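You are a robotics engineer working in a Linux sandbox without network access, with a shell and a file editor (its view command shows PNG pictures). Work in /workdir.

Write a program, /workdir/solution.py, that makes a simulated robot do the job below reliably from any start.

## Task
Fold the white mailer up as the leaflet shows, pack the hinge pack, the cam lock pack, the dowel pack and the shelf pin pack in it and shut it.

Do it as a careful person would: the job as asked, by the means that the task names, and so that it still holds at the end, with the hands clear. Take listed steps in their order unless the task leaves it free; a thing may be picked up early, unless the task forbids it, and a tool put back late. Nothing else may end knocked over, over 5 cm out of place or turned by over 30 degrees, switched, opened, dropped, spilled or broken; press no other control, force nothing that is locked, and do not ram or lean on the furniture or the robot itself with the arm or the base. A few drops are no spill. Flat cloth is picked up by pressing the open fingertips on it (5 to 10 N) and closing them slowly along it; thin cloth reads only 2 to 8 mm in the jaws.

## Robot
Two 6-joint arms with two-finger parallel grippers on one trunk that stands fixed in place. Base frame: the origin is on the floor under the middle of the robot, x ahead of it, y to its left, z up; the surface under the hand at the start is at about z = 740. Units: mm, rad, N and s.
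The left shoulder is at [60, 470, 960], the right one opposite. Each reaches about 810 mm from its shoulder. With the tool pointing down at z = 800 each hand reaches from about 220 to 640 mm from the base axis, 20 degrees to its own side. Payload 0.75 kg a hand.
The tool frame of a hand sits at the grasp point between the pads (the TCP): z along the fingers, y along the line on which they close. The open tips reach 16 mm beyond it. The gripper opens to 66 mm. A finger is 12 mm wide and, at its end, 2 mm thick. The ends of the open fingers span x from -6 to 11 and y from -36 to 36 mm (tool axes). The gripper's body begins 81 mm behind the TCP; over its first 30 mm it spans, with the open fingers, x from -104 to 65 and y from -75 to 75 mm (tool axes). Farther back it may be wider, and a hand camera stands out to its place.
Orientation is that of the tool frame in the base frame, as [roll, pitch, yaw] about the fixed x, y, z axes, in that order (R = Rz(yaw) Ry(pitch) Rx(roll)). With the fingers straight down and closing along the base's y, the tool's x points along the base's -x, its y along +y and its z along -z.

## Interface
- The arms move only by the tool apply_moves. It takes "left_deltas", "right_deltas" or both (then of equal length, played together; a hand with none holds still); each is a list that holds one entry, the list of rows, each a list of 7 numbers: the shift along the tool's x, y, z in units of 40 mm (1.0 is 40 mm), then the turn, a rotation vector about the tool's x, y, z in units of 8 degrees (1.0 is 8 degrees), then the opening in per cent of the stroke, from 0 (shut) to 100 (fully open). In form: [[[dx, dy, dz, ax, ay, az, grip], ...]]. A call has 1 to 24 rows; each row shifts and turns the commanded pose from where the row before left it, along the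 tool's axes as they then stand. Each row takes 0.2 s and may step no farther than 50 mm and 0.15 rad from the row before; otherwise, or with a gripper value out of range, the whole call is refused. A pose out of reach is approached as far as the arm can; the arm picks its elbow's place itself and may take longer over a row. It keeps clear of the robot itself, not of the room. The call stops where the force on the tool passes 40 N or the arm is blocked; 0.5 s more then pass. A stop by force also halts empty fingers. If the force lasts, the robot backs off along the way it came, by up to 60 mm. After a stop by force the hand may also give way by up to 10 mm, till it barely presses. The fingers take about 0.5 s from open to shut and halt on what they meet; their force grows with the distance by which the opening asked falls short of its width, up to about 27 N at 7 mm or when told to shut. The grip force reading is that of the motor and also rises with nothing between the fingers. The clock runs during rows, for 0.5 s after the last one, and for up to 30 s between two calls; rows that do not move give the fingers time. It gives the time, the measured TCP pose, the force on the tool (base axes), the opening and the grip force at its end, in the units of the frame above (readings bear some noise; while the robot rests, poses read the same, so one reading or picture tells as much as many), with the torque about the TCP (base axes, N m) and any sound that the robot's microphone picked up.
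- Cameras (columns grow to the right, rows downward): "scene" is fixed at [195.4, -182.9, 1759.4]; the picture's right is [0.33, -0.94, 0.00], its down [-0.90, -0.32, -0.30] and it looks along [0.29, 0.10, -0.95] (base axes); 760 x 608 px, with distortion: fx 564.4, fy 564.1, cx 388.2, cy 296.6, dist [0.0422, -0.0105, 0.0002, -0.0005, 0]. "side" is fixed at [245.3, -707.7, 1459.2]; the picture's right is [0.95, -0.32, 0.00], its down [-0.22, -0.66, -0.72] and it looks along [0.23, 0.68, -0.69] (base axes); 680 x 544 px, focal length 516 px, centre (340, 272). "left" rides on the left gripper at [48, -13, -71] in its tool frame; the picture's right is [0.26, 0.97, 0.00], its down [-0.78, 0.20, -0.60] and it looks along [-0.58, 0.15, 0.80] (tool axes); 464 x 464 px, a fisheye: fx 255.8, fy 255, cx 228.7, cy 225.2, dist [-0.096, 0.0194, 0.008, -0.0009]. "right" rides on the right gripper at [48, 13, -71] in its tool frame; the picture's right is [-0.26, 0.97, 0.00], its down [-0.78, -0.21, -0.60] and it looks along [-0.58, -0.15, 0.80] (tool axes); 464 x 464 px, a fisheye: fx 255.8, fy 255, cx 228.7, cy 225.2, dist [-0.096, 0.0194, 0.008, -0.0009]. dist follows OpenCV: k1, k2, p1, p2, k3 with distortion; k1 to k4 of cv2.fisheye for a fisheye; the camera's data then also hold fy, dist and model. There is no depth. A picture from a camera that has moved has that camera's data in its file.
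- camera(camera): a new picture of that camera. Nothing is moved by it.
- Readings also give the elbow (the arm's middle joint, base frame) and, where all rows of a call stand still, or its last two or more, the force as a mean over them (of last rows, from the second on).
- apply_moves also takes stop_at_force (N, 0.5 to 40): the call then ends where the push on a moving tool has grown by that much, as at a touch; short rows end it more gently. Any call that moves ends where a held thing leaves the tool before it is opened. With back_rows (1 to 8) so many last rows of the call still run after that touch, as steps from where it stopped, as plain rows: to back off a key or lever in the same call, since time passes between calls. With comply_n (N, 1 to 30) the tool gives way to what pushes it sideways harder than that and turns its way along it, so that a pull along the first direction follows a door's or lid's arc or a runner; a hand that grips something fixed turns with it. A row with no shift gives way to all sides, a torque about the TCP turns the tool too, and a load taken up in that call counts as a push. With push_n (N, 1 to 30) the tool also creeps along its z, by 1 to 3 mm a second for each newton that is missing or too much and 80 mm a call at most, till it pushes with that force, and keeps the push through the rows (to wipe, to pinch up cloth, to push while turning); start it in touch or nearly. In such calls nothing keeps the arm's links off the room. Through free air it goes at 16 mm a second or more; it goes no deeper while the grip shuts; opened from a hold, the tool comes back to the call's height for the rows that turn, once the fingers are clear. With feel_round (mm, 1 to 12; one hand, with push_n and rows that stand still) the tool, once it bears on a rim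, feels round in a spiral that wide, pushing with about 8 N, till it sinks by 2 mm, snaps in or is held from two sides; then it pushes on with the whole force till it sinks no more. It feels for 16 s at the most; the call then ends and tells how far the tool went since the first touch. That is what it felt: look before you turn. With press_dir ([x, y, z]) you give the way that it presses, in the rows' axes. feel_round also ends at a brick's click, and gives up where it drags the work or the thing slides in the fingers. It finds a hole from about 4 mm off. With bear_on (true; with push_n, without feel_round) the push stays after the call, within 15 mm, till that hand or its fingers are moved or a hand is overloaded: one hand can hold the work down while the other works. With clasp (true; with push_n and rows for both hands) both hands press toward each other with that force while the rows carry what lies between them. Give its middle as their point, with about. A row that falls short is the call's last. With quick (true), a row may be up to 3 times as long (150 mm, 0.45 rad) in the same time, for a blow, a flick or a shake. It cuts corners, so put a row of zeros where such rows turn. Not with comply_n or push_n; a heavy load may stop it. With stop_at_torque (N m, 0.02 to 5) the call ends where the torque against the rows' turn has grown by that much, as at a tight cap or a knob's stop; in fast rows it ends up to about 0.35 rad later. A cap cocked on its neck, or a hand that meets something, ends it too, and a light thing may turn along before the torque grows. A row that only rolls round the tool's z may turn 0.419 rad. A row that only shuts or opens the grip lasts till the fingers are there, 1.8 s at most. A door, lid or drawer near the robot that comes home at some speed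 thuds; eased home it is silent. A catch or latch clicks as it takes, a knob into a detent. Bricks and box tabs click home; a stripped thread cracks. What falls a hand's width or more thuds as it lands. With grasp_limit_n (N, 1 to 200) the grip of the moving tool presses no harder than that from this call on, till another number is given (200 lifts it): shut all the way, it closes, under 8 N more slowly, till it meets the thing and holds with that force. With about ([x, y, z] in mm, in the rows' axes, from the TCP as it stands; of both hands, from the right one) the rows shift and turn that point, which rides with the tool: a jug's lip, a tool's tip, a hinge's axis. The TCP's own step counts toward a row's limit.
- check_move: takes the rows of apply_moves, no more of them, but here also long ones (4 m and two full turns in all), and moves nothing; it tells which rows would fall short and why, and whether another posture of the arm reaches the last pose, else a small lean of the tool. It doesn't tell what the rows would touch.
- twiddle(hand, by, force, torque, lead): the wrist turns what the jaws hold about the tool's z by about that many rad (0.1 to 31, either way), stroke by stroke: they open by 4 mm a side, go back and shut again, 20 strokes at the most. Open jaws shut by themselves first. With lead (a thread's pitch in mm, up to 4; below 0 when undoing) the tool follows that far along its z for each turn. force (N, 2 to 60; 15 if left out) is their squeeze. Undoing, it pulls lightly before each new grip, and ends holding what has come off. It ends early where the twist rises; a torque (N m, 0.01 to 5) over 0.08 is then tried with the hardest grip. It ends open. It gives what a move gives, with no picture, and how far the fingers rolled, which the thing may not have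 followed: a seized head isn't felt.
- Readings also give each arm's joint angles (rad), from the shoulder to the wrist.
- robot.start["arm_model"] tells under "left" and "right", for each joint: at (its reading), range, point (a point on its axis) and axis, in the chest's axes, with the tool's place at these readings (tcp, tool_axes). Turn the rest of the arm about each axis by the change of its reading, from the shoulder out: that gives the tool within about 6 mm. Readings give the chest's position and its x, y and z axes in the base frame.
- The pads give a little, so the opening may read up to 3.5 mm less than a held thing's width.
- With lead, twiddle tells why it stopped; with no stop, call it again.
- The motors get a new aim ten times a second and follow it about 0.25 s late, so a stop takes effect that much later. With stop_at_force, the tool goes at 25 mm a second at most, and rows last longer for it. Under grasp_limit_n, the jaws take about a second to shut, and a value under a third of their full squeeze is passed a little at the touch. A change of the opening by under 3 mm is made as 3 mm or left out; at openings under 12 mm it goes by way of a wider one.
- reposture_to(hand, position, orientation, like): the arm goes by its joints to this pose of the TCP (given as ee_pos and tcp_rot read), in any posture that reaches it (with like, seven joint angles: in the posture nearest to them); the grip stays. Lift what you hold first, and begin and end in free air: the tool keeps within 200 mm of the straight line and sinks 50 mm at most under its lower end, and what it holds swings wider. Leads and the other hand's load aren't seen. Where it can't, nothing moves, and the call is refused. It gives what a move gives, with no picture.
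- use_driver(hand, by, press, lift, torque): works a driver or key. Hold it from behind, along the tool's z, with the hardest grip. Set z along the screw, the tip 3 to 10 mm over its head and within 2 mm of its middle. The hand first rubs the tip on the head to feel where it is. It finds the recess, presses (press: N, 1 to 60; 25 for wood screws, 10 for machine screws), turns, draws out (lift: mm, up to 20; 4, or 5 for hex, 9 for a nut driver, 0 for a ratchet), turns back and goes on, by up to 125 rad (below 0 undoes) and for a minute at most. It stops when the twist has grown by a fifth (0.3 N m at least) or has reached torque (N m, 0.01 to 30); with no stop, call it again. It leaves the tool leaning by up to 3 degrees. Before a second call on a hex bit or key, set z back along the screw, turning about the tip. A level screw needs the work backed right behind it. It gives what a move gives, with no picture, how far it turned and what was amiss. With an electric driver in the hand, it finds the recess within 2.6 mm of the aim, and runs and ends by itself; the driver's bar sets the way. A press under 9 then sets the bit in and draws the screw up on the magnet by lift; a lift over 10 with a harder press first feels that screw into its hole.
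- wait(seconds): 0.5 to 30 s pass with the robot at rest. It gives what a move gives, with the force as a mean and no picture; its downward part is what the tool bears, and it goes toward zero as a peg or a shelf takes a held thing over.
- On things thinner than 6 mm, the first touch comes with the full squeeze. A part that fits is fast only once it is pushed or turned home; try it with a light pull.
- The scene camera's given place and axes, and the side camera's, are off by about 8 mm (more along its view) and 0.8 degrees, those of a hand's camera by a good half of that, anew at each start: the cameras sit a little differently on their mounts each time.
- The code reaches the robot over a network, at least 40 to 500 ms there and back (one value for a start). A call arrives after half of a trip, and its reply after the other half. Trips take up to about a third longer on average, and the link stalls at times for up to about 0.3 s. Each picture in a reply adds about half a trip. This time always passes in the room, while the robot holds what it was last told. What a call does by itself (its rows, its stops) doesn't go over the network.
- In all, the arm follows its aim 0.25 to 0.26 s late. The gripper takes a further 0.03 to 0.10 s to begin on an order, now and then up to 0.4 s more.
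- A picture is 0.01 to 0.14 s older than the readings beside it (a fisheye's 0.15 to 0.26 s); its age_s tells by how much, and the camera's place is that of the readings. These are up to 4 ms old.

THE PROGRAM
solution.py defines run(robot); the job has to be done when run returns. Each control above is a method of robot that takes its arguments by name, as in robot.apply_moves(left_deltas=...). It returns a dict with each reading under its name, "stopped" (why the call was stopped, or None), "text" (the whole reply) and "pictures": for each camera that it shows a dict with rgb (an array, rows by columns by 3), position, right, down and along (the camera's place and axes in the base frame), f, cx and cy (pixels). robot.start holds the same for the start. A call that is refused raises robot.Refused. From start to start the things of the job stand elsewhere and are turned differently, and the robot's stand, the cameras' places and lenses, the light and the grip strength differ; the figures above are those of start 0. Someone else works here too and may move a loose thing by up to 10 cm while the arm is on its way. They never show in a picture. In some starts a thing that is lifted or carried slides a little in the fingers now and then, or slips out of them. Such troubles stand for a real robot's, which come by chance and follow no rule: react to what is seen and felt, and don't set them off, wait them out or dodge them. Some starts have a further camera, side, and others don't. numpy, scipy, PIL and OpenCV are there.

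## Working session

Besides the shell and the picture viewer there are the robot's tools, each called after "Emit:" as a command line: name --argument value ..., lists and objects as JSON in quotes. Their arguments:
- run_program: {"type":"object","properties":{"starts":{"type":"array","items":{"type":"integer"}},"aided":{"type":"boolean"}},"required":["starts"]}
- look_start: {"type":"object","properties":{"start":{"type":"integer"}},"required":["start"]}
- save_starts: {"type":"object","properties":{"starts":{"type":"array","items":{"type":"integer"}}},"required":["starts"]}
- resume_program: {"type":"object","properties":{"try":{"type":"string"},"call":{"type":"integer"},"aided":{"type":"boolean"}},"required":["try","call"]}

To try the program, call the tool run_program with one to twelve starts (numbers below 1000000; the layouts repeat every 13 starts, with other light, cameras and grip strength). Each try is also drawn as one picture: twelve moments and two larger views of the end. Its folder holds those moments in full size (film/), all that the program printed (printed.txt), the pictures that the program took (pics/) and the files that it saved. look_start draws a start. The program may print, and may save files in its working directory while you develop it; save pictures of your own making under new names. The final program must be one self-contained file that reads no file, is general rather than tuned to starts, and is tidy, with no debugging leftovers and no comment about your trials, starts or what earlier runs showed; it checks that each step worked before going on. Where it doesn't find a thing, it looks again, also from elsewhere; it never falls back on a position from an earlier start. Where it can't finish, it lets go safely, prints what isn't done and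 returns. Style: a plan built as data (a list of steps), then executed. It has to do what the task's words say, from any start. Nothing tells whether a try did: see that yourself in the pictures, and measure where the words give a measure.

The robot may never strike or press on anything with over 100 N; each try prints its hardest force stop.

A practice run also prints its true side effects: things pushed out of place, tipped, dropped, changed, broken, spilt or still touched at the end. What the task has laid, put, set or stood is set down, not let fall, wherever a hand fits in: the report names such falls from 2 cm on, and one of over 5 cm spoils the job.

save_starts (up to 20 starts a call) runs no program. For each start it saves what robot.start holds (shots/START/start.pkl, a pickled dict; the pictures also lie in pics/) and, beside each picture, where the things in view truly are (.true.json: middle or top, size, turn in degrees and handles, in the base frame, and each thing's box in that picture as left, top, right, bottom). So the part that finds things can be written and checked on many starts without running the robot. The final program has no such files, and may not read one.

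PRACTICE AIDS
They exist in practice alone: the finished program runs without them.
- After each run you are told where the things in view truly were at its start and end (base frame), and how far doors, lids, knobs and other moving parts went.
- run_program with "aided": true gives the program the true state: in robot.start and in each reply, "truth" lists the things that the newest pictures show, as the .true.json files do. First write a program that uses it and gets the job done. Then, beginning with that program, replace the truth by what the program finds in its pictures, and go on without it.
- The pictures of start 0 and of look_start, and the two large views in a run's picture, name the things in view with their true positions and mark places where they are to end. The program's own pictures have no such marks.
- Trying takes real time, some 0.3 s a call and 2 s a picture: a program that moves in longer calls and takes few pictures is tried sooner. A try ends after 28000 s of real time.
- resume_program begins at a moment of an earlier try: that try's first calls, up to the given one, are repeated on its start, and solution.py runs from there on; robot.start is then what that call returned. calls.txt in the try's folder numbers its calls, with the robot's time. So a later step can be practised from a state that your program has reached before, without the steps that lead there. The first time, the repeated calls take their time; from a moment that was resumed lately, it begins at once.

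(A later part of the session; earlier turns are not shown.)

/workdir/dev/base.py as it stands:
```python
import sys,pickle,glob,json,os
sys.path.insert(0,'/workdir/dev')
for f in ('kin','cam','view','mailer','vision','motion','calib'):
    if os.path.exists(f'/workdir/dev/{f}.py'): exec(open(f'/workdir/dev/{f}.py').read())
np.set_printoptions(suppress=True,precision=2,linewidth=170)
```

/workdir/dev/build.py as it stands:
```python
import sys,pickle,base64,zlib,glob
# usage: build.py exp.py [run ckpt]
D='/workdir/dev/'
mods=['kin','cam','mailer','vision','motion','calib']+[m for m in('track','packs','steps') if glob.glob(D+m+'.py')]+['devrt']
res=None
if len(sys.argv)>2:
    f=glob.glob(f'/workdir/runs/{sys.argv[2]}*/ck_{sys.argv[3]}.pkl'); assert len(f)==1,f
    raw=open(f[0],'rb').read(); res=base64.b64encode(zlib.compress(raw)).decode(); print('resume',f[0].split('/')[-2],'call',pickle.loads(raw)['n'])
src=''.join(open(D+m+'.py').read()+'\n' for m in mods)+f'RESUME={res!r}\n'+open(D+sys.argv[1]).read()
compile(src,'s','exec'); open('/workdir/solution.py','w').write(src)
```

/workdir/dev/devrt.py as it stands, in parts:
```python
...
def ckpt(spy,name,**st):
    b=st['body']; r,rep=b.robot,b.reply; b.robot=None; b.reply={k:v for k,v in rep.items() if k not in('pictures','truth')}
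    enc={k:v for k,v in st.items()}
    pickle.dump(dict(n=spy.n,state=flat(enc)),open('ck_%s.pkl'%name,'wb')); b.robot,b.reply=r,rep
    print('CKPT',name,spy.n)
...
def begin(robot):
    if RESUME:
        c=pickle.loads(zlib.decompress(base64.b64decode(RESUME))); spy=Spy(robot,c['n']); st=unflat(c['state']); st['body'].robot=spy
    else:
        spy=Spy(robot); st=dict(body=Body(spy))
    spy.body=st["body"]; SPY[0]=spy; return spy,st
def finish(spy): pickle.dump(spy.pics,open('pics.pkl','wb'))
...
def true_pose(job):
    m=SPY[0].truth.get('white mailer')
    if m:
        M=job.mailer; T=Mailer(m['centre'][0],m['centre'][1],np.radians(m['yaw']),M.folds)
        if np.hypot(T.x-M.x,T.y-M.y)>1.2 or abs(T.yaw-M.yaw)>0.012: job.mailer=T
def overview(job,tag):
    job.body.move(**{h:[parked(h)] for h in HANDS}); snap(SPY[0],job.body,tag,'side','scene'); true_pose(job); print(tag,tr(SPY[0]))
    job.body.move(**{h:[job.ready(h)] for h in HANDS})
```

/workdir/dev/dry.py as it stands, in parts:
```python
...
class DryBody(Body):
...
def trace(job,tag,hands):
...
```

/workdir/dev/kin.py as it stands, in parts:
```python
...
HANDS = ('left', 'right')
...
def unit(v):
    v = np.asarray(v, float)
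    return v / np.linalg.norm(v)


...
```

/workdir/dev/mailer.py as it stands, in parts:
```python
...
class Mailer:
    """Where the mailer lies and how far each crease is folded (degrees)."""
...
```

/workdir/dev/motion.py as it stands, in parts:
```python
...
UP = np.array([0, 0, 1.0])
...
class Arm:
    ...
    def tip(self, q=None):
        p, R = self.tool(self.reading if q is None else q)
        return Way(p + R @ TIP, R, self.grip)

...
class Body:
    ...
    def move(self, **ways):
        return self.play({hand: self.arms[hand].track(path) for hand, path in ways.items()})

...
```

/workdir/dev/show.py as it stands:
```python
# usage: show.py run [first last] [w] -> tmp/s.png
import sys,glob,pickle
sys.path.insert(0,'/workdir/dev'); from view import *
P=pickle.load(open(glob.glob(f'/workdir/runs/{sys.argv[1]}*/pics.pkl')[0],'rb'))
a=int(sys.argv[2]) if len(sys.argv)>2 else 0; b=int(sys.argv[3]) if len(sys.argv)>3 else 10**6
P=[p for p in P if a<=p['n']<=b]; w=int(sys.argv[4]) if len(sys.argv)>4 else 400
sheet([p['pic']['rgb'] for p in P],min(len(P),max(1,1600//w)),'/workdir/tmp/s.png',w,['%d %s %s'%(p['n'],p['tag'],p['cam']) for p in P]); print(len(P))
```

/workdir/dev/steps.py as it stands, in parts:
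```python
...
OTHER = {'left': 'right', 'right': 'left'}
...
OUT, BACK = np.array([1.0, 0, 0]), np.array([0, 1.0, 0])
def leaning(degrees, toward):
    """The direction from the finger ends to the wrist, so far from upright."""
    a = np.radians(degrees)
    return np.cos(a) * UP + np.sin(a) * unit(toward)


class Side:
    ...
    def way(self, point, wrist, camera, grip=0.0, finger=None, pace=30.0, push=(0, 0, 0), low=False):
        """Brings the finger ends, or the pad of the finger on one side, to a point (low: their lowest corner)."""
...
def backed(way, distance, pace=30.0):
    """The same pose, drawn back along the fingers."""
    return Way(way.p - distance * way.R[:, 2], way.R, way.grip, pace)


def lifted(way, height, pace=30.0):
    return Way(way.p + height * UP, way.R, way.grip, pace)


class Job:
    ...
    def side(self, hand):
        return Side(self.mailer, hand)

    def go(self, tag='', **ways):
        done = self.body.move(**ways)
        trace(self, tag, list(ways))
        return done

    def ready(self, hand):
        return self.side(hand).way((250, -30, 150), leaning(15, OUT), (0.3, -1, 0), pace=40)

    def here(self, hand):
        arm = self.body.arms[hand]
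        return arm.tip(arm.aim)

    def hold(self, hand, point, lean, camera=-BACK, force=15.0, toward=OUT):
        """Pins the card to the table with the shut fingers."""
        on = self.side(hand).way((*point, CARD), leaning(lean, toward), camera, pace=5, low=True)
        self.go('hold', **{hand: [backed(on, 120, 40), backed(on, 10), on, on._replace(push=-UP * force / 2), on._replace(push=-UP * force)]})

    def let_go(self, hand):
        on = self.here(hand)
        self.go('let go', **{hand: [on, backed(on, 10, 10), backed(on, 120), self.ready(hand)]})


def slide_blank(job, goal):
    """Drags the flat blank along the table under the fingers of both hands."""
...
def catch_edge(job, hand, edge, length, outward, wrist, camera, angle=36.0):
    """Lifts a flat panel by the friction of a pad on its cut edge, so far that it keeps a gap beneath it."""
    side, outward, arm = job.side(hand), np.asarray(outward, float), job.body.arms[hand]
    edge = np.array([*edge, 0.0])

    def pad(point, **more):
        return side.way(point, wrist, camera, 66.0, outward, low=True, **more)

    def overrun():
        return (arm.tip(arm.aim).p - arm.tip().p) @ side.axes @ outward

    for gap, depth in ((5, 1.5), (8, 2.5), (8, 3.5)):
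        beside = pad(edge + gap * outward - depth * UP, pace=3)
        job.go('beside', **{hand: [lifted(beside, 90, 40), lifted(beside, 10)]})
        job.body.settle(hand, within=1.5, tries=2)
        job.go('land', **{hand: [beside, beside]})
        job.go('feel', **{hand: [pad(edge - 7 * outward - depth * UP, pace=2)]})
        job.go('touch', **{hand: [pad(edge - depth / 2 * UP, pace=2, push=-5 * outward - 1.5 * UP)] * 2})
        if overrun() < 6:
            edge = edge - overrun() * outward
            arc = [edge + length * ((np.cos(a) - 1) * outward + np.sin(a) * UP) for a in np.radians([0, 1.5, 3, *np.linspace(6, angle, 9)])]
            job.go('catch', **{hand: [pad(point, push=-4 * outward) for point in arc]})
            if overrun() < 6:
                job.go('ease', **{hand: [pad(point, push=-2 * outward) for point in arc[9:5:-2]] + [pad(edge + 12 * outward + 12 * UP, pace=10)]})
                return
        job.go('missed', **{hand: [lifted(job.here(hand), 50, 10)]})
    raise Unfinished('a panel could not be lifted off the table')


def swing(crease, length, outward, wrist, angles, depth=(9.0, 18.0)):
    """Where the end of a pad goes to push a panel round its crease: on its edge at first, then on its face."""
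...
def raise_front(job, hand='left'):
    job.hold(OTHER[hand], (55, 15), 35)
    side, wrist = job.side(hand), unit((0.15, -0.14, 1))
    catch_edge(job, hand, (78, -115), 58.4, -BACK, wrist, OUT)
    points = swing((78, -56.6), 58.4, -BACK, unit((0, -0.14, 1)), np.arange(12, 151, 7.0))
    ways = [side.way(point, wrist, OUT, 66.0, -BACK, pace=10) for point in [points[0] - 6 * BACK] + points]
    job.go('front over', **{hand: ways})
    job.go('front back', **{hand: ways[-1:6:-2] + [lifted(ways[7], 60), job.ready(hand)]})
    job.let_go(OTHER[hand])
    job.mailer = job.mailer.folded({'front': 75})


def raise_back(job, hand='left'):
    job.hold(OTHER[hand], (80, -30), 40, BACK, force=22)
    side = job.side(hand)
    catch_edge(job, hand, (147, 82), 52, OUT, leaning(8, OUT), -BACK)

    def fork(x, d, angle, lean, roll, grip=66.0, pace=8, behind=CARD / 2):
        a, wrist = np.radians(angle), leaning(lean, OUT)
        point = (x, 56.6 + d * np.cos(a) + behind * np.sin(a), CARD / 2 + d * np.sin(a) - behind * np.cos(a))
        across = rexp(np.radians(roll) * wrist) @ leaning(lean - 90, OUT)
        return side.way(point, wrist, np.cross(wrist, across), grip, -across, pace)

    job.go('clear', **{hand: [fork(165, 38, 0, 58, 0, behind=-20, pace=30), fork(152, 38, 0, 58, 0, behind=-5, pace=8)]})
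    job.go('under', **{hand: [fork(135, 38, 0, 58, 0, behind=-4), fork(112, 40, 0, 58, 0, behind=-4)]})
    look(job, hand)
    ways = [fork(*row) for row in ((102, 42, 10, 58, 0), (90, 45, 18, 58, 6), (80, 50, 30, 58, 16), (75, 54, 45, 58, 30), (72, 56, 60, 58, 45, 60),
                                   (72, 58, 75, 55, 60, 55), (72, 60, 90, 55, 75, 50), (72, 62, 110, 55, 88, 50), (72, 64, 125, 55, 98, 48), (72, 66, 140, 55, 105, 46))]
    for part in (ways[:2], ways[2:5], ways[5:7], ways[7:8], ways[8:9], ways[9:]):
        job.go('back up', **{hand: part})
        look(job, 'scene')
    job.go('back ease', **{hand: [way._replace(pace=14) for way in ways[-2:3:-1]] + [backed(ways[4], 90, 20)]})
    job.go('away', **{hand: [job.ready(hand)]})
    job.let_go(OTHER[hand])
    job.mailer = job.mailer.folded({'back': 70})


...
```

Emit:
resume_program --try "014_start0" --call 41 --aided true

```text
start 0: the program ran to its end; ended at 133 s after 52 calls; force stops 0; side effects: sp mailer back is still touched; picture: runs/016_start0/film.png
truly, at the start (base frame, mm): white mailer middle [339.0, -84.0, 741.0], turned -121.0 degrees; hinge pack middle [683.0, 164.0, 751.0], turned 13.0 degrees; white mailer inside top [342.0, -86.0, 743.0], turned -121.0 degrees; cam lock pack middle [479.0, 331.0, 749.0], turned 121.0 degrees; dowel pack middle [385.0, -405.0, 749.0], turned -13.0 degrees; shelf pin pack middle [567.0, -364.0, 748.0], turned 8.0 degrees; white mailer left front ear middle [329.0, 62.0, 741.0], turned to -0.0 degrees (shut 90.0, open 0.0); white mailer left outer wall middle [406.0, 25.0, 741.0], turned to -0.0 degrees (shut 90.0, open 0.0); white mailer left wall top middle [423.0, 53.0, 741.0], turned to 0.0 degrees (shut 90.0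, open 0.0); white mailer left inner wall middle [440.0, 81.0, 741.0], turned to 0.0 degrees (shut 90.0, open 0.0); white mailer front wall middle [266.0, -39.0, 741.0], turned to 0.0 degrees (shut 90.0, open 0.0); white mailer right back ear middle [348.0, -231.0, 741.0], turned to 0.0 degrees (shut 90.0, open 0.0); white mailer left back ear middle [474.0, -26.0, 741.0], turned to 0.0 degrees (shut 90.0, open 0.0); white mailer right outer wall middle [272.0, -193.0, 741.0], turned to -0.0 degrees (shut 90.0, open 0.0); white mailer right lid wing middle [428.0, -266.0, 741.0], turned to 0.0 degrees (shut 90.0, open 0.0); white mailer back wall middle [412.0, -129.0, 741.0], turned to -0.0 degrees (shut 90.0, open 0.0)
truly, at the end (base frame, mm): white mailer middle [343.0, -1.0, 742.0], turned -95.0 degrees; hinge pack middle [683.0, 164.0, 751.0], turned 13.0 degrees; white mailer inside top [347.0, -2.0, 743.0], turned -95.0 degrees; cam lock pack middle [479.0, 331.0, 749.0], turned 121.0 degrees; dowel pack middle [385.0, -405.0, 749.0], turned -13.0 degrees; shelf pin pack middle [567.0, -364.0, 748.0], turned 8.0 degrees; white mailer back wall middle [429.0, -8.0, 741.0], turned to 0.0 degrees (shut 90.0, open 0.0); white mailer left back ear middle [437.0, 111.0, 742.0], turned to 0.0 degrees (shut 90.0, open 0.0); white mailer lid middle [513.0, -15.0, 742.0], turned to 0.1 degrees (shut 90.0, open 0.0); white mailer right back ear middle [418.0, -128.0, 742.0], turned to 0.2 degrees (shut 90.0, open 0.0); white mailer left lid wing middle [523.0, 93.0, 742.0], turned to 0.1 degrees (shut 90.0, open 0.0); white mailer left outer wall middle [354.0, 126.0, 742.0], turned to 0.0 degrees (shut 90.0, open 0.0); white mailer left wall top middle [356.0, 159.0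, 742.0], turned to 0.1 degrees (shut 90.0, open 0.0); white mailer right lid wing middle [505.0, -124.0, 742.0], turned to 0.1 degrees (shut 90.0, open 0.0); white mailer left inner wall middle [359.0, 191.0, 742.0], turned to 0.1 degrees (shut 90.0, open 0.0); white mailer right outer wall middle [333.0, -129.0, 742.0], turned to 0.0 degrees (shut 90.0, open 0.0)
truly, parts that move: white mailer left front ear turns from 90 (shut) to 0 (open) degrees: -0 at the start, -0 to 0.1 on the way, 0.1 at the end; white mailer left outer wall turns from 90 (shut) to 0 (open) degrees: -0 at the start, -0 to -0 on the way, 0 at the end; white mailer left wall top turns from 90 (shut) to 0 (open) degrees: 0 at the start, 0 to 0.2 on the way, 0.1 at the end; white mailer left inner wall turns from 90 (shut) to 0 (open) degrees: 0 at the start, 0 to 0.1 on the way, 0.1 at the end; white mailer front wall turns from 90 (shut) to 0 (open) degrees: 0 at the start, 0 to 0.2 on the way, 0.2 at the end; white mailer right back ear turns from 90 (shut) to 0 (open) degrees: 0 at the start, 0 to 0.2 on the way, 0.2 at the end; white mailer left back ear turns from 90 (shut) to 0 (open) degrees: 0 at the start, 0 to 8.7 on the way, 0 at the end; white mailer right outer wall turns from 90 (shut) to 0 (open) degrees: -0 at the start, -0 to -0 on the way, 0 at the end
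42 hold | r [21.2 83.7  2. ] e[ 1.2  1.7 -1.8] F[-1.4  1.1 21.5] o0  M[343.0, -1.0, 742.0] -95.0 t0 
push 8
 down   x153.1 y82.9 z0.1 e[ 1.1  0.9 -0.1] F[-0.3  0.6  5.9] a0.1
 in     x146.4 y82.6 z-0.4 e[-0.6  0.6 -0.7] F[ 9.5 -5.8  5.7] a0.1
 up     x146.0 y83.0 z0.1 e[-1.   1.  -0.1] F[ 9.3 -4.  -0.2] a0.1
 up     x145.3 y83.5 z0.7 e[-1.7  1.5 -1.1] F[ 4.1  2.6 -3.8] a0.4
 up     x146.0 y82.3 z0.6 e[-1.   0.3 -2.6] F[ 4.   1.7 -2.8] a1.9
 up     x146.5 y83.2 z4.3 e[-0.5  1.2 -2. ] F[ 4.   1.7 -2.2] a5.4
 up     x146.2 y83.2 z7.4 e[-0.8  1.2 -1.9] F[ 4.6  0.5 -3.1] a8.6
lead 8
 down   x151.8 y82.8 z-0.5 e[-0.2  0.8  0.2] F[ 1.5 -0.5  4.8] a0.0
 in     x146.4 y85.4 z-1.0 e[ 7.4  3.4 -0.3] F[ 8.7 -8.4  4.8] a0.1
 up     x146.0 y85.4 z-0.6 e[ 7.   3.4 -0.9] F[ 3.  -2.8 -0.8] a0.3
 up     x146.3 y85.4 z-0.1 e[ 7.3  3.4 -1.9] F[ 4.3 -0.7 -2.6] a0.8
 up     x146.3 y85.4 z-0.1 e[ 7.3  3.4 -3.4] F[ 1.3  1.7 -3.1] a1.1
 up     x146.0 y85.7 z2.4 e[ 7.   3.7 -3.8] F[ 2.7  0.8 -3.9] a3.6
 up     x145.7 y86.0 z6.1 e[ 6.7  4.  -3.2] F[ 2.9  1.3 -2.6] a7.6
lead 3
 down   x151.3 y82.0 z-1.1 e[-0.7 -0.  -0.2] F[-1.5  0.1  6. ] a0.3
 in     x146.4 y85.6 z-0.4 e[7.4 3.6 0.5] F[ 8.5 -7.4  4.3] a0.3
 up     x146.4 y85.1 z-1.5 e[ 7.4  3.1 -1.6] F[ 5.5 -4.1 -0.5] a0.4
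 up     x146.0 y85.5 z1.4 e[ 7.   3.5 -0.2] F[ 5.2 -2.8 -2.7] a2.4
 up     x146.0 y85.5 z1.4 e[ 7.   3.5 -1.7] F[ 1.5  3.2 -1.5] a2.6
 up     x146.3 y85.5 z1.4 e[ 7.3  3.5 -4.8] F[ 2.4  0.3 -2.9] a3.4
 up     x145.8 y85.9 z6.1 e[ 6.8  3.9 -3. ] F[ 1.4  1.8 -4.2] a7.6
push 3
 down   x152.9 y82.7 z-1.5 e[ 0.9  0.7 -1.6] F[-0.4  1.8  5.6] a0.0
 in     x146.7 y81.8 z-1.3 e[-0.3 -0.2 -1.4] F[ 8.8 -4.1  5. ] a0.0
 up     x145.7 y82.4 z-0.2 e[-1.3  0.4 -0.3] F[ 8.  -5.   1.3] a0.0
 up     x145.7 y82.4 z-0.2 e[-1.3  0.4 -1.8] F[ 5.2  0.5 -4. ] a0.1
 up     x145.7 y82.4 z0.8 e[-1.3  0.4 -2.3] F[ 5.   0.6 -3.6] a1.4
 up     x145.8 y81.9 z3.4 e[-1.2 -0.1 -2.7] F[ 3.8  0.7 -3.6] a5.0
 up     x146.3 y82.8 z7.1 e[-0.7  0.8 -2. ] F[ 4.6 -0.4 -3.8] a8.6
lead 15
 down   x150.4 y81.7 z0.1 e[-1.6 -0.3  0.6] F[-0.   1.   4.7] a0.0
 in     x145.9 y85.3 z-0.2 e[6.9 3.3 0.2] F[ 8.9 -8.8  6.2] a0.1
 up     x146.0 y85.6 z-0.4 e[ 7.   3.6 -0.9] F[ 4.3 -2.3 -1.1] a0.1
 up     x146.2 y85.2 z-0.4 e[ 7.2  3.2 -2.4] F[ 3.8 -2.1 -2.5] a0.6
 up     x145.9 y85.5 z0.6 e[ 6.9  3.5 -2.9] F[ 2.2  0.5 -3.1] a0.8
 up     x146.0 y85.1 z2.1 e[ 7.   3.1 -4.4] F[ 3.5  0.2 -2.9] a3.3
 up     x145.6 y85.3 z5.7 e[ 6.6  3.3 -3.8] F[ 3.3 -0.6 -3.5] a6.7
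```

```bash
cd /workdir; cat runs/016*/printed.txt | head -30; python3 dev/show.py 016 0 200 500
```

```text
42 hold | r [21.2 83.7  2. ] e[ 1.2  1.7 -1.8] F[-1.4  1.1 21.5] o0  M[343.0, -1.0, 742.0] -95.0 t0 
push 8
 down   x153.1 y82.9 z0.1 e[ 1.1  0.9 -0.1] F[-0.3  0.6  5.9] a0.1
 in     x146.4 y82.6 z-0.4 e[-0.6  0.6 -0.7] F[ 9.5 -5.8  5.7] a0.1
 up     x146.0 y83.0 z0.1 e[-1.   1.  -0.1] F[ 9.3 -4.  -0.2] a0.1
 up     x145.3 y83.5 z0.7 e[-1.7  1.5 -1.1] F[ 4.1  2.6 -3.8] a0.4
 up     x146.0 y82.3 z0.6 e[-1.   0.3 -2.6] F[ 4.   1.7 -2.8] a1.9
 up     x146.5 y83.2 z4.3 e[-0.5  1.2 -2. ] F[ 4.   1.7 -2.2] a5.4
 up     x146.2 y83.2 z7.4 e[-0.8  1.2 -1.9] F[ 4.6  0.5 -3.1] a8.6
lead 8
 down   x151.8 y82.8 z-0.5 e[-0.2  0.8  0.2] F[ 1.5 -0.5  4.8] a0.0
 in     x146.4 y85.4 z-1.0 e[ 7.4  3.4 -0.3] F[ 8.7 -8.4  4.8] a0.1
 up     x146.0 y85.4 z-0.6 e[ 7.   3.4 -0.9] F[ 3.  -2.8 -0.8] a0.3
 up     x146.3 y85.4 z-0.1 e[ 7.3  3.4 -1.9] F[ 4.3 -0.7 -2.6] a0.8
 up     x146.3 y85.4 z-0.1 e[ 7.3  3.4 -3.4] F[ 1.3  1.7 -3.1] a1.1
 up     x146.0 y85.7 z2.4 e[ 7.   3.7 -3.8] F[ 2.7  0.8 -3.9] a3.6
 up     x145.7 y86.0 z6.1 e[ 6.7  4.  -3.2] F[ 2.9  1.3 -2.6] a7.6
lead 3
 down   x151.3 y82.0 z-1.1 e[-0.7 -0.  -0.2] F[-1.5  0.1  6. ] a0.3
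 in     x146.4 y85.6 z-0.4 e[7.4 3.6 0.5] F[ 8.5 -7.4  4.3] a0.3
 up     x146.4 y85.1 z-1.5 e[ 7.4  3.1 -1.6] F[ 5.5 -4.1 -0.5] a0.4
 up     x146.0 y85.5 z1.4 e[ 7.   3.5 -0.2] F[ 5.2 -2.8 -2.7] a2.4
 up     x146.0 y85.5 z1.4 e[ 7.   3.5 -1.7] F[ 1.5  3.2 -1.5] a2.6
 up     x146.3 y85.5 z1.4 e[ 7.3  3.5 -4.8] F[ 2.4  0.3 -2.9] a3.4
 up     x145.8 y85.9 z6.1 e[ 6.8  3.9 -3. ] F[ 1.4  1.8 -4.2] a7.6
push 3
 down   x152.9 y82.7 z-1.5 e[ 0.9  0.7 -1.6] F[-0.4  1.8  5.6] a0.0
 in     x146.7 y81.8 z-1.3 e[-0.3 -0.2 -1.4] F[ 8.8 -4.1  5. ] a0.0
 up     x145.7 y82.4 z-0.2 e[-1.3  0.4 -0.3] F[ 8.  -5.   1.3] a0.0
 up     x145.7 y82.4 z-0.2 e[-1.3  0.4 -1.8] F[ 5.2  0.5 -4. ] a0.1
6
```

```bash
cd /workdir/dev && cat > exp11.py <<'E'
def run(robot):
    spy,st=begin(robot); b=st['body']; job=Job(b,st['M'])
    try:
      for hand in HANDS:
        job.hold(OTHER[hand],(60,0),35,force=22); arm=b.arms[hand]
        for name,edge,outward,wrist,cam in (('bear',(147,82),OUT,leaning(8,OUT),-BACK),('wing',(137,183),OUT,leaning(8,OUT),-BACK),('inner',(221,0),OUT,leaning(8,OUT),-BACK),('front',(78,-115),-BACK,unit((0.15,-0.1,1)),OUT)):
            edge=np.array([*edge,0.]); true_pose(job); side=job.side(hand)
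            def st_(tag):
                t=arm.tip(); e=(t.p-arm.tip(arm.aim).p)@side.axes
                return ' %s e%s F%s'%(tag,e,np.array(b.reply[hand+'_ft_force'])@side.axes)
            def pad(x,z,**k): return side.way(edge+x*outward+z*UP,wrist,cam,66.0,outward,low=True,**k)
            for F,D in ((4,3),(6,3)):
                s='%s %s %d'%(hand,name,F)
                b.move(**{hand:[pad(5,50,pace=40),pad(5,10),pad(5,0,pace=4,push=-UP),pad(0,0,pace=2,push=-outward-UP),pad(0,0,push=-F*outward-D*UP)]}); s+=st_('in')
                b.move(**{hand:[pad(0,z,push=-F*outward) for z in (0,1,2.5,4.5,7,10)]}); s+=st_('up')
                print(s)
                b.move(**{hand:[pad(12,12,pace=6),pad(12,50)]})
        b.move(**{hand:[job.ready(hand)]}); job.let_go(OTHER[hand])
    finally: finish(spy)
E
python3 build.py exp11.py 014 slid
```

```text
resume 014_start0 call 41
```

Emit:
resume_program --try "014_start0" --call 41 --aided true

```text
start 0: the program ran to its end; ended at 196 s after 54 calls; force stops 0; side effects: none; picture: runs/017_start0/film.png
truly, at the start (base frame, mm): white mailer middle [339.0, -84.0, 741.0], turned -121.0 degrees; hinge pack middle [683.0, 164.0, 751.0], turned 13.0 degrees; white mailer inside top [342.0, -86.0, 743.0], turned -121.0 degrees; cam lock pack middle [479.0, 331.0, 749.0], turned 121.0 degrees; dowel pack middle [385.0, -405.0, 749.0], turned -13.0 degrees; shelf pin pack middle [567.0, -364.0, 748.0], turned 8.0 degrees; white mailer left front ear middle [329.0, 62.0, 741.0], turned to -0.0 degrees (shut 90.0, open 0.0); white mailer left outer wall middle [406.0, 25.0, 741.0], turned to -0.0 degrees (shut 90.0, open 0.0); white mailer left wall top middle [423.0, 53.0, 741.0],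 turned to 0.0 degrees (shut 90.0, open 0.0); white mailer left inner wall middle [440.0, 81.0, 741.0], turned to 0.0 degrees (shut 90.0, open 0.0); white mailer front wall middle [266.0, -39.0, 741.0], turned to 0.0 degrees (shut 90.0, open 0.0); white mailer right back ear middle [348.0, -231.0, 741.0], turned to 0.0 degrees (shut 90.0, open 0.0); white mailer left back ear middle [474.0, -26.0, 741.0], turned to 0.0 degrees (shut 90.0, open 0.0); white mailer right outer wall middle [272.0, -193.0, 741.0], turned to -0.0 degrees (shut 90.0, open 0.0); white mailer right lid wing middle [428.0, -266.0, 741.0], turned to 0.0 degrees (shut 90.0, open 0.0); white mailer back wall middle [412.0, -129.0, 741.0], turned to -0.0 degrees (shut 90.0, open 0.0)
truly, at the end (base frame, mm): white mailer middle [351.0, -2.0, 741.0], turned -97.0 degrees; hinge pack middle [683.0, 164.0, 751.0], turned 13.0 degrees; white mailer inside top [355.0, -2.0, 743.0], turned -97.0 degrees; cam lock pack middle [479.0, 331.0, 749.0], turned 121.0 degrees; dowel pack middle [385.0, -405.0, 749.0], turned -13.0 degrees; shelf pin pack middle [567.0, -364.0, 748.0], turned 8.0 degrees; white mailer right inner wall middle [328.0, -194.0, 743.0], turned to 0.9 degrees (shut 90.0, open 0.0); white mailer right wall top middle [332.0, -162.0, 742.0], turned to 0.8 degrees (shut 90.0, open 0.0); white mailer left inner wall middle [374.0, 190.0, 742.0], turned to 0.7 degrees (shut 90.0, open 0.0); white mailer right outer wall middle [336.0, -129.0, 742.0], turned to 0.1 degrees (shut 90.0, open 0.0); white mailer left wall top middle [370.0, 158.0, 742.0], turned to 0.6 degrees (shut 90.0, open 0.0); white mailer right front ear middle [253.0, -111.0, 742.0], turned to 0.1 degrees (shut 90.0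, open 0.0); white mailer left outer wall middle [366.0, 125.0, 742.0], turned to 0.1 degrees (shut 90.0, open 0.0); white mailer left front ear middle [281.0, 127.0, 742.0], turned to 0.2 degrees (shut 90.0, open 0.0); white mailer right back ear middle [421.0, -131.0, 742.0], turned to 0.1 degrees (shut 90.0, open 0.0); white mailer left back ear middle [449.0, 107.0, 742.0], turned to 0.3 degrees (shut 90.0, open 0.0)
truly, parts that move: white mailer left front ear turns from 90 (shut) to 0 (open) degrees: -0 at the start, -0 to 0.2 on the way, 0.2 at the end; white mailer left outer wall turns from 90 (shut) to 0 (open) degrees: -0 at the start, -0 to 3 on the way, 0.1 at the end; white mailer left wall top turns from 90 (shut) to 0 (open) degrees: 0 at the start, 0 to 3.8 on the way, 0.6 at the end; white mailer left inner wall turns from 90 (shut) to 0 (open) degrees: 0 at the start, 0 to 3.5 on the way, 0.7 at the end; white mailer front wall turns from 90 (shut) to 0 (open) degrees: 0 at the start, 0 to 7.4 on the way, 0.2 at the end; white mailer right back ear turns from 90 (shut) to 0 (open) degrees: 0 at the start, -0.1 to 7.6 on the way, 0.1 at the end; white mailer left back ear turns from 90 (shut) to 0 (open) degrees: 0 at the start, 0 to 11.2 on the way, 0.3 at the end; white mailer right outer wall turns from 90 (shut) to 0 (open) degrees: -0 at the start, -0 to 2.8 on the way, 0.1 at the end
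42 hold | r [61.6  1.4  1.8] e[ 1.6  1.4 -2.2] F[-0.9 -0.5 21.8] o0  M[343.0, -1.0, 741.0] -95.0 t0 
left bear 4 in e[-0.6 -0.1 -1. ] F[ 9.8 -6.   4.9] up e[-1.3  1.  -1.4] F[ 4.1 -0.2 -2.6]
left bear 6 in e[-0.9  0.4 -0.6] F[11.7 -3.7  5.7] up e[-3.1  2.1 -0.2] F[ 6.5  0.5 -1.4]
left wing 4 in e[-2.2 -0.4 -0.5] F[ 5.9 -0.4  5.2] up e[-3.2 -0.  -1.9] F[ 3.6  1.5 -4.6]
left wing 6 in e[-3.2 -0.5  0.7] F[11.6 -6.   4.4] up e[-6.8  0.9  2.6] F[-1.6 12.  -3. ]
left inner 4 in e[-1.  -0.1 -1. ] F[ 6.6 -3.9  6.3] up e[-2.   0.9  0.5] F[ 4.6  0.1 -3.1]
left inner 6 in e[-1.9  0.  -0.9] F[ 8.3 -4.   5.2] up e[-3.   0.3  0.6] F[ 7.1 -0.  -2.4]
left front 4 in e[-0.4  0.4 -0.7] F[ 3.8 -8.5  7.2] up e[ 1.5 10.5  2.8] F[ 1.1  0.2 -2.6]
left front 6 in e[ 1.4  1.7 -1.1] F[ 4.7 -8.   4.1] up e[ 1.6  4.2 -2.9] F[ 1.2 -5.1 -6. ]
68 let go | r [248.4 -27.2 150.9] e[-1.6  2.8  0.9] F[-2.8  3.7 -0.7] o0  M[349.0, -2.0, 742.0] -98.0 t0 liw=1 lwt=1
69 hold | l [-62.6   1.4   2. ] e[-2.6  1.4 -2. ] F[-0.3  0.3 24.4] o0  M[349.0, -2.0, 741.0] -98.0 t0 liw=1 lwt=1
right bear 4 in e[ 1.2  0.3 -1.5] F[ 9.  -2.2  7.3] up e[ 0.4  0.6 -4.3] F[ 5.6  0.8 -3. ]
right bear 6 in e[ 0.7 -0.2 -1. ] F[12.7 -3.1  6.3] up e[ 0.1  0.3 -4.3] F[ 8.5  0.6 -2.9]
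right wing 4 in e[-0.1 -0.3 -0.6] F[11.8 -6.6  4.6] up e[-2.4  0.4 -4. ] F[ 0.9  3.4 -4.4]
right wing 6 in e[-3.7  0.2  0.3] F[ 7.2 -0.6  4. ] up e[-21.8 -14.1   0.4] F[ 0.1 -0.1 -3.7]
right inner 4 in e[ 0.7  0.8 -0.9] F[ 8.  -1.9  5.4] up e[ 0.3  1.  -2.2] F[ 6.2  0.2 -4.4]
right inner 6 in e[ 0.1  1.4 -0.8] F[ 9.5 -0.2  5.5] up e[-0.6  1.6 -1. ] F[ 7.1  1.2 -3. ]
right front 4 in e[ 0.8 -3.6 10.3] F[0.5 0.8 2.2] up e[ 0.6 -4.1 10.7] F[-1.3 -0.5 -2.5]
right front 6 in e[ 1.9 -7.5 10.3] F[-0.4 -0.8  1.4] up e[ 3.1 -7.1  9.7] F[-0.4 -1.2 -3.7]
95 let go | l [-249.4  -29.4  152.8] e[0.6 0.6 2.8] F[ 1.6  4.9 -0.3] o0  M[351.0, -2.0, 741.0] -97.0 t0 liw=1 riw=1 rwt=1
```

```bash
cd /workdir/dev && python3 - <<'E'
s=open('steps.py').read()
a=s.index('    for gap, depth in ((5, 1.5)'); b=s.index("        job.go('missed'")
s=s[:a]+'''    for gap, depth in ((5, 0.0), (6, 1.5), (8, 2.5)):
        beside = pad(edge + gap * outward - depth * UP, pace=4, push=-UP)
        job.go('beside', **{hand: [lifted(beside, 70, 40), lifted(beside, 10)]})
        job.go('touch', **{hand: [beside, pad(edge - depth * UP, pace=2, push=-outward - UP), pad(edge - depth * UP, push=-4 * outward - 3 * UP)]})
        if overrun() < 6:
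            arc = [edge + length * ((np.cos(a) - 1) * outward + np.sin(a) * UP) for a in np.radians([0, 1, 2.5, 4.5, *np.linspace(7, angle, 9)])]
            job.go('catch', **{hand: [pad(point, push=-4 * outward) for point in arc]})
            if overrun() < 7:
                job.go('ease', **{hand: [pad(point, push=-2 * outward) for point in arc[10:6:-2]] + [pad(edge + 12 * outward + 12 * UP, pace=10)]})
                return
'''+s[b:]
s=s.replace("""    job.hold(OTHER[hand], (55, 15), 35)
    side, wrist = job.side(hand), unit((0.15, -0.14, 1))
    catch_edge(job, hand, (78, -115), 58.4, -BACK, wrist, OUT)
    points = swing((78, -56.6),""","""    job.hold(OTHER[hand], (0, 45), 35, force=25)
    side, wrist = job.side(hand), unit((0.15, -0.1, 1))
    catch_edge(job, hand, (45, -115), 58.4, -BACK, wrist, OUT)
    points = swing((45, -56.6),""")
s=s.replace("""    job.hold(OTHER[hand], (80, -30), 40, BACK, force=22)
    side = job.side(hand)
    catch_edge(job, hand, (147, 82), 52, OUT, leaning(8, OUT), -BACK)
""","""    job.hold(OTHER[hand], (40, 82), 30, force=22)
    side = job.side(hand)
    catch_edge(job, hand, (147, 82), 52, OUT, leaning(8, OUT), -BACK)
    job.let_go(OTHER[hand])
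    job.hold(OTHER[hand], (80, -10), 40, BACK, force=22)
""")
open('steps.py','w').write(s)
E
cat > ../tmp/d1.py <<'E'
exec(open('/workdir/dev/dry.py').read())
job=Job(DryBody(),Mailer(365,0,np.radians(-90)))
job.go('rdy',**{h:[job.ready(h)] for h in HANDS})
raise_front(job); raise_back(job)
E
cd ..; python3 tmp/d1.py | grep -v "back up"
cat > dev/exp10.py <<'E'
def run(robot):
    spy,st=begin(robot); b=st['body']; job=Job(b,st['M'])
    try:
        slide_blank(job,Mailer(366,0,-np.pi/2)); overview(job,'slid')
        raise_front(job)
        overview(job,'front'); ckpt(spy,'front',body=b,M=job.mailer)
        raise_back(job)
        overview(job,'back'); ckpt(spy,'back',body=b,M=job.mailer)
    finally: finish(spy)
E
cd dev; python3 build.py exp10.py 014 slid
```

```text
rdy          l+r rows   7 room 0.89(j2) step 0.10 table 212 plat 112 hands 390 body - fingers -
hold         r rows  14 room 0.37(j1) step 0.09 table  39 plat 110 hands 236 body - fingers -
beside       l rows  12 room 0.61(j1) step 0.08 table  77 plat  11 hands  43 body - fingers -
touch        l rows   7 room 0.58(j1) step 0.01 table  67 plat  10 hands  41 body - fingers -
catch        l rows  13 room 0.58(j1) step 0.01 table  67 plat  14 hands  35 body - fingers -
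ease         l rows   4 room 0.62(j1) step 0.02 table  79 plat   5 hands  35 body - fingers -
front over   l rows  22 room 0.51(j1) step 0.02 table  69 plat   8 hands   3 body - fingers -
front back   l rows  21 room 0.51(j1) step 0.08 table  92 plat  46 hands   4 body - fingers -
let go       r rows  12 room 0.37(j1) step 0.09 table  39 plat 110 hands 236 body - fingers -
hold         r rows  14 room 0.36(j1) step 0.14 table  49 plat 114 hands 268 body - fingers -
beside       l rows   7 room 0.44(j1) step 0.19 table  86 plat 112 hands  79 body - fingers -
touch        l rows   7 room 0.41(j1) step 0.01 table  76 plat 145 hands  75 body - fingers -
catch        l rows  13 room 0.41(j1) step 0.01 table  76 plat 145 hands  65 body - fingers -
ease         l rows   4 room 0.44(j1) step 0.03 table  88 plat 157 hands  68 body - fingers -
let go       r rows  12 room 0.36(j1) step 0.14 table  49 plat 112 hands  85 body - fingers -
hold         r rows  31 room 0.31(j5) step 0.13 table  29 plat  68 hands 152 body 27 right front ear fingers -
clear        l rows  16 room 0.43(j1) step 0.13 table  20 plat 143 hands 161 body - fingers -
under        l rows   6 room 0.40(j1) step 0.02 table  19 plat 142 hands 187 body - fingers -
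back ease    l rows  34 room 0.29(j5) step 0.05 table  32 plat  90 hands 139 body - fingers -
away         l rows  11 room 0.74(j1) step 0.15 table 112 plat 112 hands 232 body - fingers -
let go       r rows  29 room 0.31(j5) step 0.13 table  29 plat  68 hands 310 body 27 right front ear fingers -
resume 014_start0 call 41
```

```bash
cd /workdir/dev && python3 - <<'E'
s=open('steps.py').read()
s=s.replace("""    points = swing((45, -56.6),""","""    job.hold(OTHER[hand], (60, 20), 35)
    points = swing((70, -56.6),""")
s=s.replace("""        self.go('hold', **{hand: [backed(on, 120, 40), backed(on, 10), on, on._replace(push=-UP * force / 2), on._replace(push=-UP * force)]})
""","""        now = self.here(hand)
        way_in = [backed(on, 120, 40)]
        if self.body.arms[hand].push.any():
            way_in = [now, backed(now, 10, 10)] + ([] if np.trace(now.R.T @ on.R) > 2.8 else [backed(now, 120), *way_in])
        self.go('hold', **{hand: way_in + [backed(on, 10), on, on._replace(push=-UP * force / 2), on._replace(push=-UP * force)]})
""")
s=s.replace("""    job.let_go(OTHER[hand])
    job.hold(OTHER[hand], (80, -10), 40, BACK, force=22)""","""    job.hold(OTHER[hand], (80, -10), 40, BACK, force=22)""")
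open('steps.py','w').write(s)
E
cd ..; python3 tmp/d1.py | grep  "front\|hold"; cd dev;  python3 build.py exp10.py 014 slid
```

```text
hold         r rows  14 room 0.37(j1) step 0.09 table  39 plat 110 hands 236 body - fingers -
hold         r rows   9 room 0.37(j1) step 0.11 table  39 plat 118 hands  49 body - fingers -
front over   l rows  23 room 0.56(j1) step 0.03 table  69 plat   7 hands  34 body - fingers -
front back   l rows  21 room 0.56(j1) step 0.08 table  92 plat  46 hands  34 body - fingers -
hold         r rows  14 room 0.36(j1) step 0.14 table  49 plat 114 hands 268 body - fingers -
hold         r rows  40 room 0.31(j5) step 0.11 table  29 plat  68 hands  85 body 27 right front ear fingers -
back up      l rows   7 room 0.24(j5) step 0.03 table  28 plat  87 hands 154 body - fingers 11 left front ear
let go       r rows  29 room 0.31(j5) step 0.13 table  29 plat  68 hands 310 body 27 right front ear fingers -
resume 014_start0 call 41
```

Emit:
resume_program --try "014_start0" --call 41 --aided true

```text
start 0: the program crashed; ended at 116 s after 20 calls; force stops 0; side effects: sp mailer is still touched; picture: runs/018_start0/film.png
truly, at the start (base frame, mm): white mailer middle [339.0, -84.0, 741.0], turned -121.0 degrees; hinge pack middle [683.0, 164.0, 751.0], turned 13.0 degrees; white mailer inside top [342.0, -86.0, 743.0], turned -121.0 degrees; cam lock pack middle [479.0, 331.0, 749.0], turned 121.0 degrees; dowel pack middle [385.0, -405.0, 749.0], turned -13.0 degrees; shelf pin pack middle [567.0, -364.0, 748.0], turned 8.0 degrees; white mailer left front ear middle [329.0, 62.0, 741.0], turned to -0.0 degrees (shut 90.0, open 0.0); white mailer left outer wall middle [406.0, 25.0, 741.0], turned to -0.0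 degrees (shut 90.0, open 0.0); white mailer left wall top middle [423.0, 53.0, 741.0], turned to 0.0 degrees (shut 90.0, open 0.0); white mailer left inner wall middle [440.0, 81.0, 741.0], turned to 0.0 degrees (shut 90.0, open 0.0); white mailer front wall middle [266.0, -39.0, 741.0], turned to 0.0 degrees (shut 90.0, open 0.0); white mailer right back ear middle [348.0, -231.0, 741.0], turned to 0.0 degrees (shut 90.0, open 0.0); white mailer left back ear middle [474.0, -26.0, 741.0], turned to 0.0 degrees (shut 90.0, open 0.0); white mailer right outer wall middle [272.0, -193.0, 741.0], turned to -0.0 degrees (shut 90.0, open 0.0); white mailer right lid wing middle [428.0, -266.0, 741.0], turned to 0.0 degrees (shut 90.0, open 0.0); white mailer back wall middle [412.0, -129.0, 741.0], turned to -0.0 degrees (shut 90.0, open 0.0)
truly, at the end (base frame, mm): white mailer middle [358.0, -1.0, 741.0], turned -92.0 degrees; hinge pack middle [683.0, 164.0, 751.0], turned 13.0 degrees; white mailer inside top [362.0, -1.0, 743.0], turned -92.0 degrees; cam lock pack middle [479.0, 331.0, 749.0], turned 121.0 degrees; dowel pack middle [385.0, -405.0, 749.0], turned -13.0 degrees; shelf pin pack middle [567.0, -364.0, 748.0], turned 8.0 degrees; white mailer back wall middle [444.0, -4.0, 742.0], turned to 0.2 degrees (shut 90.0, open 0.0); white mailer right back ear middle [438.0, -123.0, 742.0], turned to 0.3 degrees (shut 90.0, open 0.0); white mailer front wall middle [273.0, 3.0, 742.0], turned to 0.1 degrees (shut 90.0, open 0.0); white mailer lid middle [529.0, -7.0, 742.0], turned to -0.0 degrees (shut 90.0, open 0.0); white mailer right outer wall middle [353.0, -128.0, 742.0], turned to 0.2 degrees (shut 90.0, open 0.0); white mailer left front ear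 middle [278.0, 122.0, 742.0], turned to 0.1 degrees (shut 90.0, open 0.0); white mailer left back ear middle [447.0, 116.0, 742.0], turned to 0.1 degrees (shut 90.0, open 0.0); white mailer left outer wall middle [363.0, 127.0, 742.0], turned to 0.3 degrees (shut 90.0, open 0.0); white mailer right lid wing middle [525.0, -116.0, 742.0], turned to 0.1 degrees (shut 90.0, open 0.0); white mailer right wall top middle [352.0, -161.0, 742.0], turned to 0.4 degrees (shut 90.0, open 0.0)
truly, parts that move: white mailer left front ear turns from 90 (shut) to 0 (open) degrees: -0 at the start, -0 to 0.1 on the way, 0.1 at the end; white mailer left outer wall turns from 90 (shut) to 0 (open) degrees: -0 at the start, -0 to 0.3 on the way, 0.3 at the end; white mailer left wall top turns from 90 (shut) to 0 (open) degrees: 0 at the start, 0 to 0.2 on the way, 0.2 at the end; white mailer left inner wall turns from 90 (shut) to 0 (open) degrees: 0 at the start, 0 to 0.1 on the way, 0.1 at the end; white mailer front wall turns from 90 (shut) to 0 (open) degrees: 0 at the start, 0 to 0.2 on the way, 0.1 at the end; white mailer right back ear turns from 90 (shut) to 0 (open) degrees: 0 at the start, 0 to 0.3 on the way, 0.3 at the end; white mailer left back ear turns from 90 (shut) to 0 (open) degrees: 0 at the start, 0 to 0.1 on the way, 0.1 at the end; white mailer right outer wall turns from 90 (shut) to 0 (open) degrees: -0 at the start, -0 to 0.2 on the way, 0.2 at the end
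  1.  -0.5] F[-0.4 -0.   2.3] o0  M[343.0, -1.0, 742.0] -95.0 t0 
43 slide | l [-113.    22.2    2.7] e[ 0.9 -6.  -1.1] F[-4.6 -7.2 12.7] o0 | r [104.6  36.    2. ] e[ -0.7 -11.3  -1.8] F[ 6.6 -8.3 13.2] o0  M[354.0, 0.0, 741.0] -92.0 t0 
44 off | l [-474.4  -93.3  246.3] e[0.2 1.4 1.3] F[ 0.6  0.3 -3. ] o66 | r [482.3  -9.2 245.3] e[0.5 1.8 0.3] F[ 0.3 -0.7 -2. ] o66  M[358.0, 0.0, 742.0] -92.0 t0 
slid M[358.0, 0.0, 742.0] -92.0 t0 
49 hold | r [ 2.9 46.6  2.4] e[ 2.9  1.6 -1.5] F[-0.9  0.2 25.9] o0  M[358.0, 0.0, 741.0] -92.0 t0 
50 beside | l [-45.7 -87.8  13.3] e[-0.7 -0.6 -0.9] F[ 1.1 -0.4  1.3] o66  M[358.0, -1.0, 741.0] -92.0 t0 
51 touch | l [-45.2 -82.4   3.1] e[-0.2 -0.2 -1.1] F[-5.4 -6.7  5.7] o66  M[358.0, -1.0, 741.0] -92.0 t0 
52 catch | l [-48.5 -57.7  39.7] e[-3.5 13.3  1.1] F[ 0.4 -0.7 -3.2] o66  M[358.0, -1.0, 741.0] -92.0 t0 
53 missed | l [-46.9 -66.9  87.9] e[-1.9  4.1 -0.6] F[-0.4  0.6 -3.3] o66  M[358.0, -1.0, 741.0] -92.0 t0 
54 beside | l [-44.6 -89.3  11.1] e[ 0.4 -1.1 -1.6] F[ 2.3 -0.3  2. ] o66  M[358.0, -1.0, 741.0] -92.0 t0 
55 touch | l [-43.8 -86.7   3. ] e[ 1.2 -4.6  0.3] F[ -6.7 -10.   11. ] o66  M[358.0, -1.0, 741.0] -92.0 t0 
56 catch | l [-47.9 -57.3  40.7] e[-2.9 13.7  2.2] F[ 0.  -0.2 -3.3] o66  M[358.0, -1.0, 741.0] -92.0 t0 
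57 missed | l [-46.4 -66.9  88.9] e[-1.4  4.1  0.4] F[-0.1  1.1 -2.4] o66  M[358.0, -1.0, 741.0] -92.0 t0 
58 beside | l [-45.2 -89.4   9.6] e[-0.2  0.8 -2.1] F[2.  1.2 1.6] o66  M[358.0, -1.0, 741.0] -92.0 t0 
59 touch | l [-44.8 -88.4   2.7] e[ 0.2 -6.2  0.9] F[-8.3 -9.9 13.2] o66  M[358.0, -1.0, 741.0] -92.0 t0 
60 catch | l [-48.6 -57.3  40.6] e[-3.6 13.7  2.1] F[-1.5 -1.2 -3.5] o66  M[358.0, -1.0, 741.0] -92.0 t0 
61 missed | l [-47.  -66.   88.5] e[-2.   5.  -0.1] F[-1.6  0.4 -3.6] o66  M[358.0, -1.0, 741.0] -92.0 t0 
Traceback (most recent call last):
  File "solution.py", line 954, in run
    raise_front(job)
    ~~~~~~~~~~~^^^^^
  File "solution.py", line 787, in raise_front
    catch_edge(job, hand, (45, -115), 58.4, -BACK, wrist, OUT)
    ~~~~~~~~~~^^^^^^^^^^^^^^^^^^^^^^^^^^^^^^^^^^^^^^^^^^^^^^^^
  File "solution.py", line 770, in catch_edge
    raise Unfinished('a panel could not be lifted off the table')
<run_path>.Unfinished: a panel could not be lifted off the table
```

```bash
cd /workdir; cat runs/018*/printed.txt | head -22; python3 dev/show.py 018 0 200 500
```

```text
42 over | l [-111.4   16.3   12.3] e[-1.4  1.3 -1.5] F[1.3 2.2 1.9] o0 | r [110.4  16.   13.3] e[ 0.4  1.  -0.5] F[-0.4 -0.   2.3] o0  M[343.0, -1.0, 742.0] -95.0 t0 
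43 slide | l [-113.    22.2    2.7] e[ 0.9 -6.  -1.1] F[-4.6 -7.2 12.7] o0 | r [104.6  36.    2. ] e[ -0.7 -11.3  -1.8] F[ 6.6 -8.3 13.2] o0  M[354.0, 0.0, 741.0] -92.0 t0 
44 off | l [-474.4  -93.3  246.3] e[0.2 1.4 1.3] F[ 0.6  0.3 -3. ] o66 | r [482.3  -9.2 245.3] e[0.5 1.8 0.3] F[ 0.3 -0.7 -2. ] o66  M[358.0, 0.0, 742.0] -92.0 t0 
slid M[358.0, 0.0, 742.0] -92.0 t0 
49 hold | r [ 2.9 46.6  2.4] e[ 2.9  1.6 -1.5] F[-0.9  0.2 25.9] o0  M[358.0, 0.0, 741.0] -92.0 t0 
50 beside | l [-45.7 -87.8  13.3] e[-0.7 -0.6 -0.9] F[ 1.1 -0.4  1.3] o66  M[358.0, -1.0, 741.0] -92.0 t0 
51 touch | l [-45.2 -82.4   3.1] e[-0.2 -0.2 -1.1] F[-5.4 -6.7  5.7] o66  M[358.0, -1.0, 741.0] -92.0 t0 
52 catch | l [-48.5 -57.7  39.7] e[-3.5 13.3  1.1] F[ 0.4 -0.7 -3.2] o66  M[358.0, -1.0, 741.0] -92.0 t0 
53 missed | l [-46.9 -66.9  87.9] e[-1.9  4.1 -0.6] F[-0.4  0.6 -3.3] o66  M[358.0, -1.0, 741.0] -92.0 t0 
54 beside | l [-44.6 -89.3  11.1] e[ 0.4 -1.1 -1.6] F[ 2.3 -0.3  2. ] o66  M[358.0, -1.0, 741.0] -92.0 t0 
55 touch | l [-43.8 -86.7   3. ] e[ 1.2 -4.6  0.3] F[ -6.7 -10.   11. ] o66  M[358.0, -1.0, 741.0] -92.0 t0 
56 catch | l [-47.9 -57.3  40.7] e[-2.9 13.7  2.2] F[ 0.  -0.2 -3.3] o66  M[358.0, -1.0, 741.0] -92.0 t0 
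57 missed | l [-46.4 -66.9  88.9] e[-1.4  4.1  0.4] F[-0.1  1.1 -2.4] o66  M[358.0, -1.0, 741.0] -92.0 t0 
58 beside | l [-45.2 -89.4   9.6] e[-0.2  0.8 -2.1] F[2.  1.2 1.6] o66  M[358.0, -1.0, 741.0] -92.0 t0 
59 touch | l [-44.8 -88.4   2.7] e[ 0.2 -6.2  0.9] F[-8.3 -9.9 13.2] o66  M[358.0, -1.0, 741.0] -92.0 t0 
60 catch | l [-48.6 -57.3  40.6] e[-3.6 13.7  2.1] F[-1.5 -1.2 -3.5] o66  M[358.0, -1.0, 741.0] -92.0 t0 
61 missed | l [-47.  -66.   88.5] e[-2.   5.  -0.1] F[-1.6  0.4 -3.6] o66  M[358.0, -1.0, 741.0] -92.0 t0 
Traceback (most recent call last):
2
```

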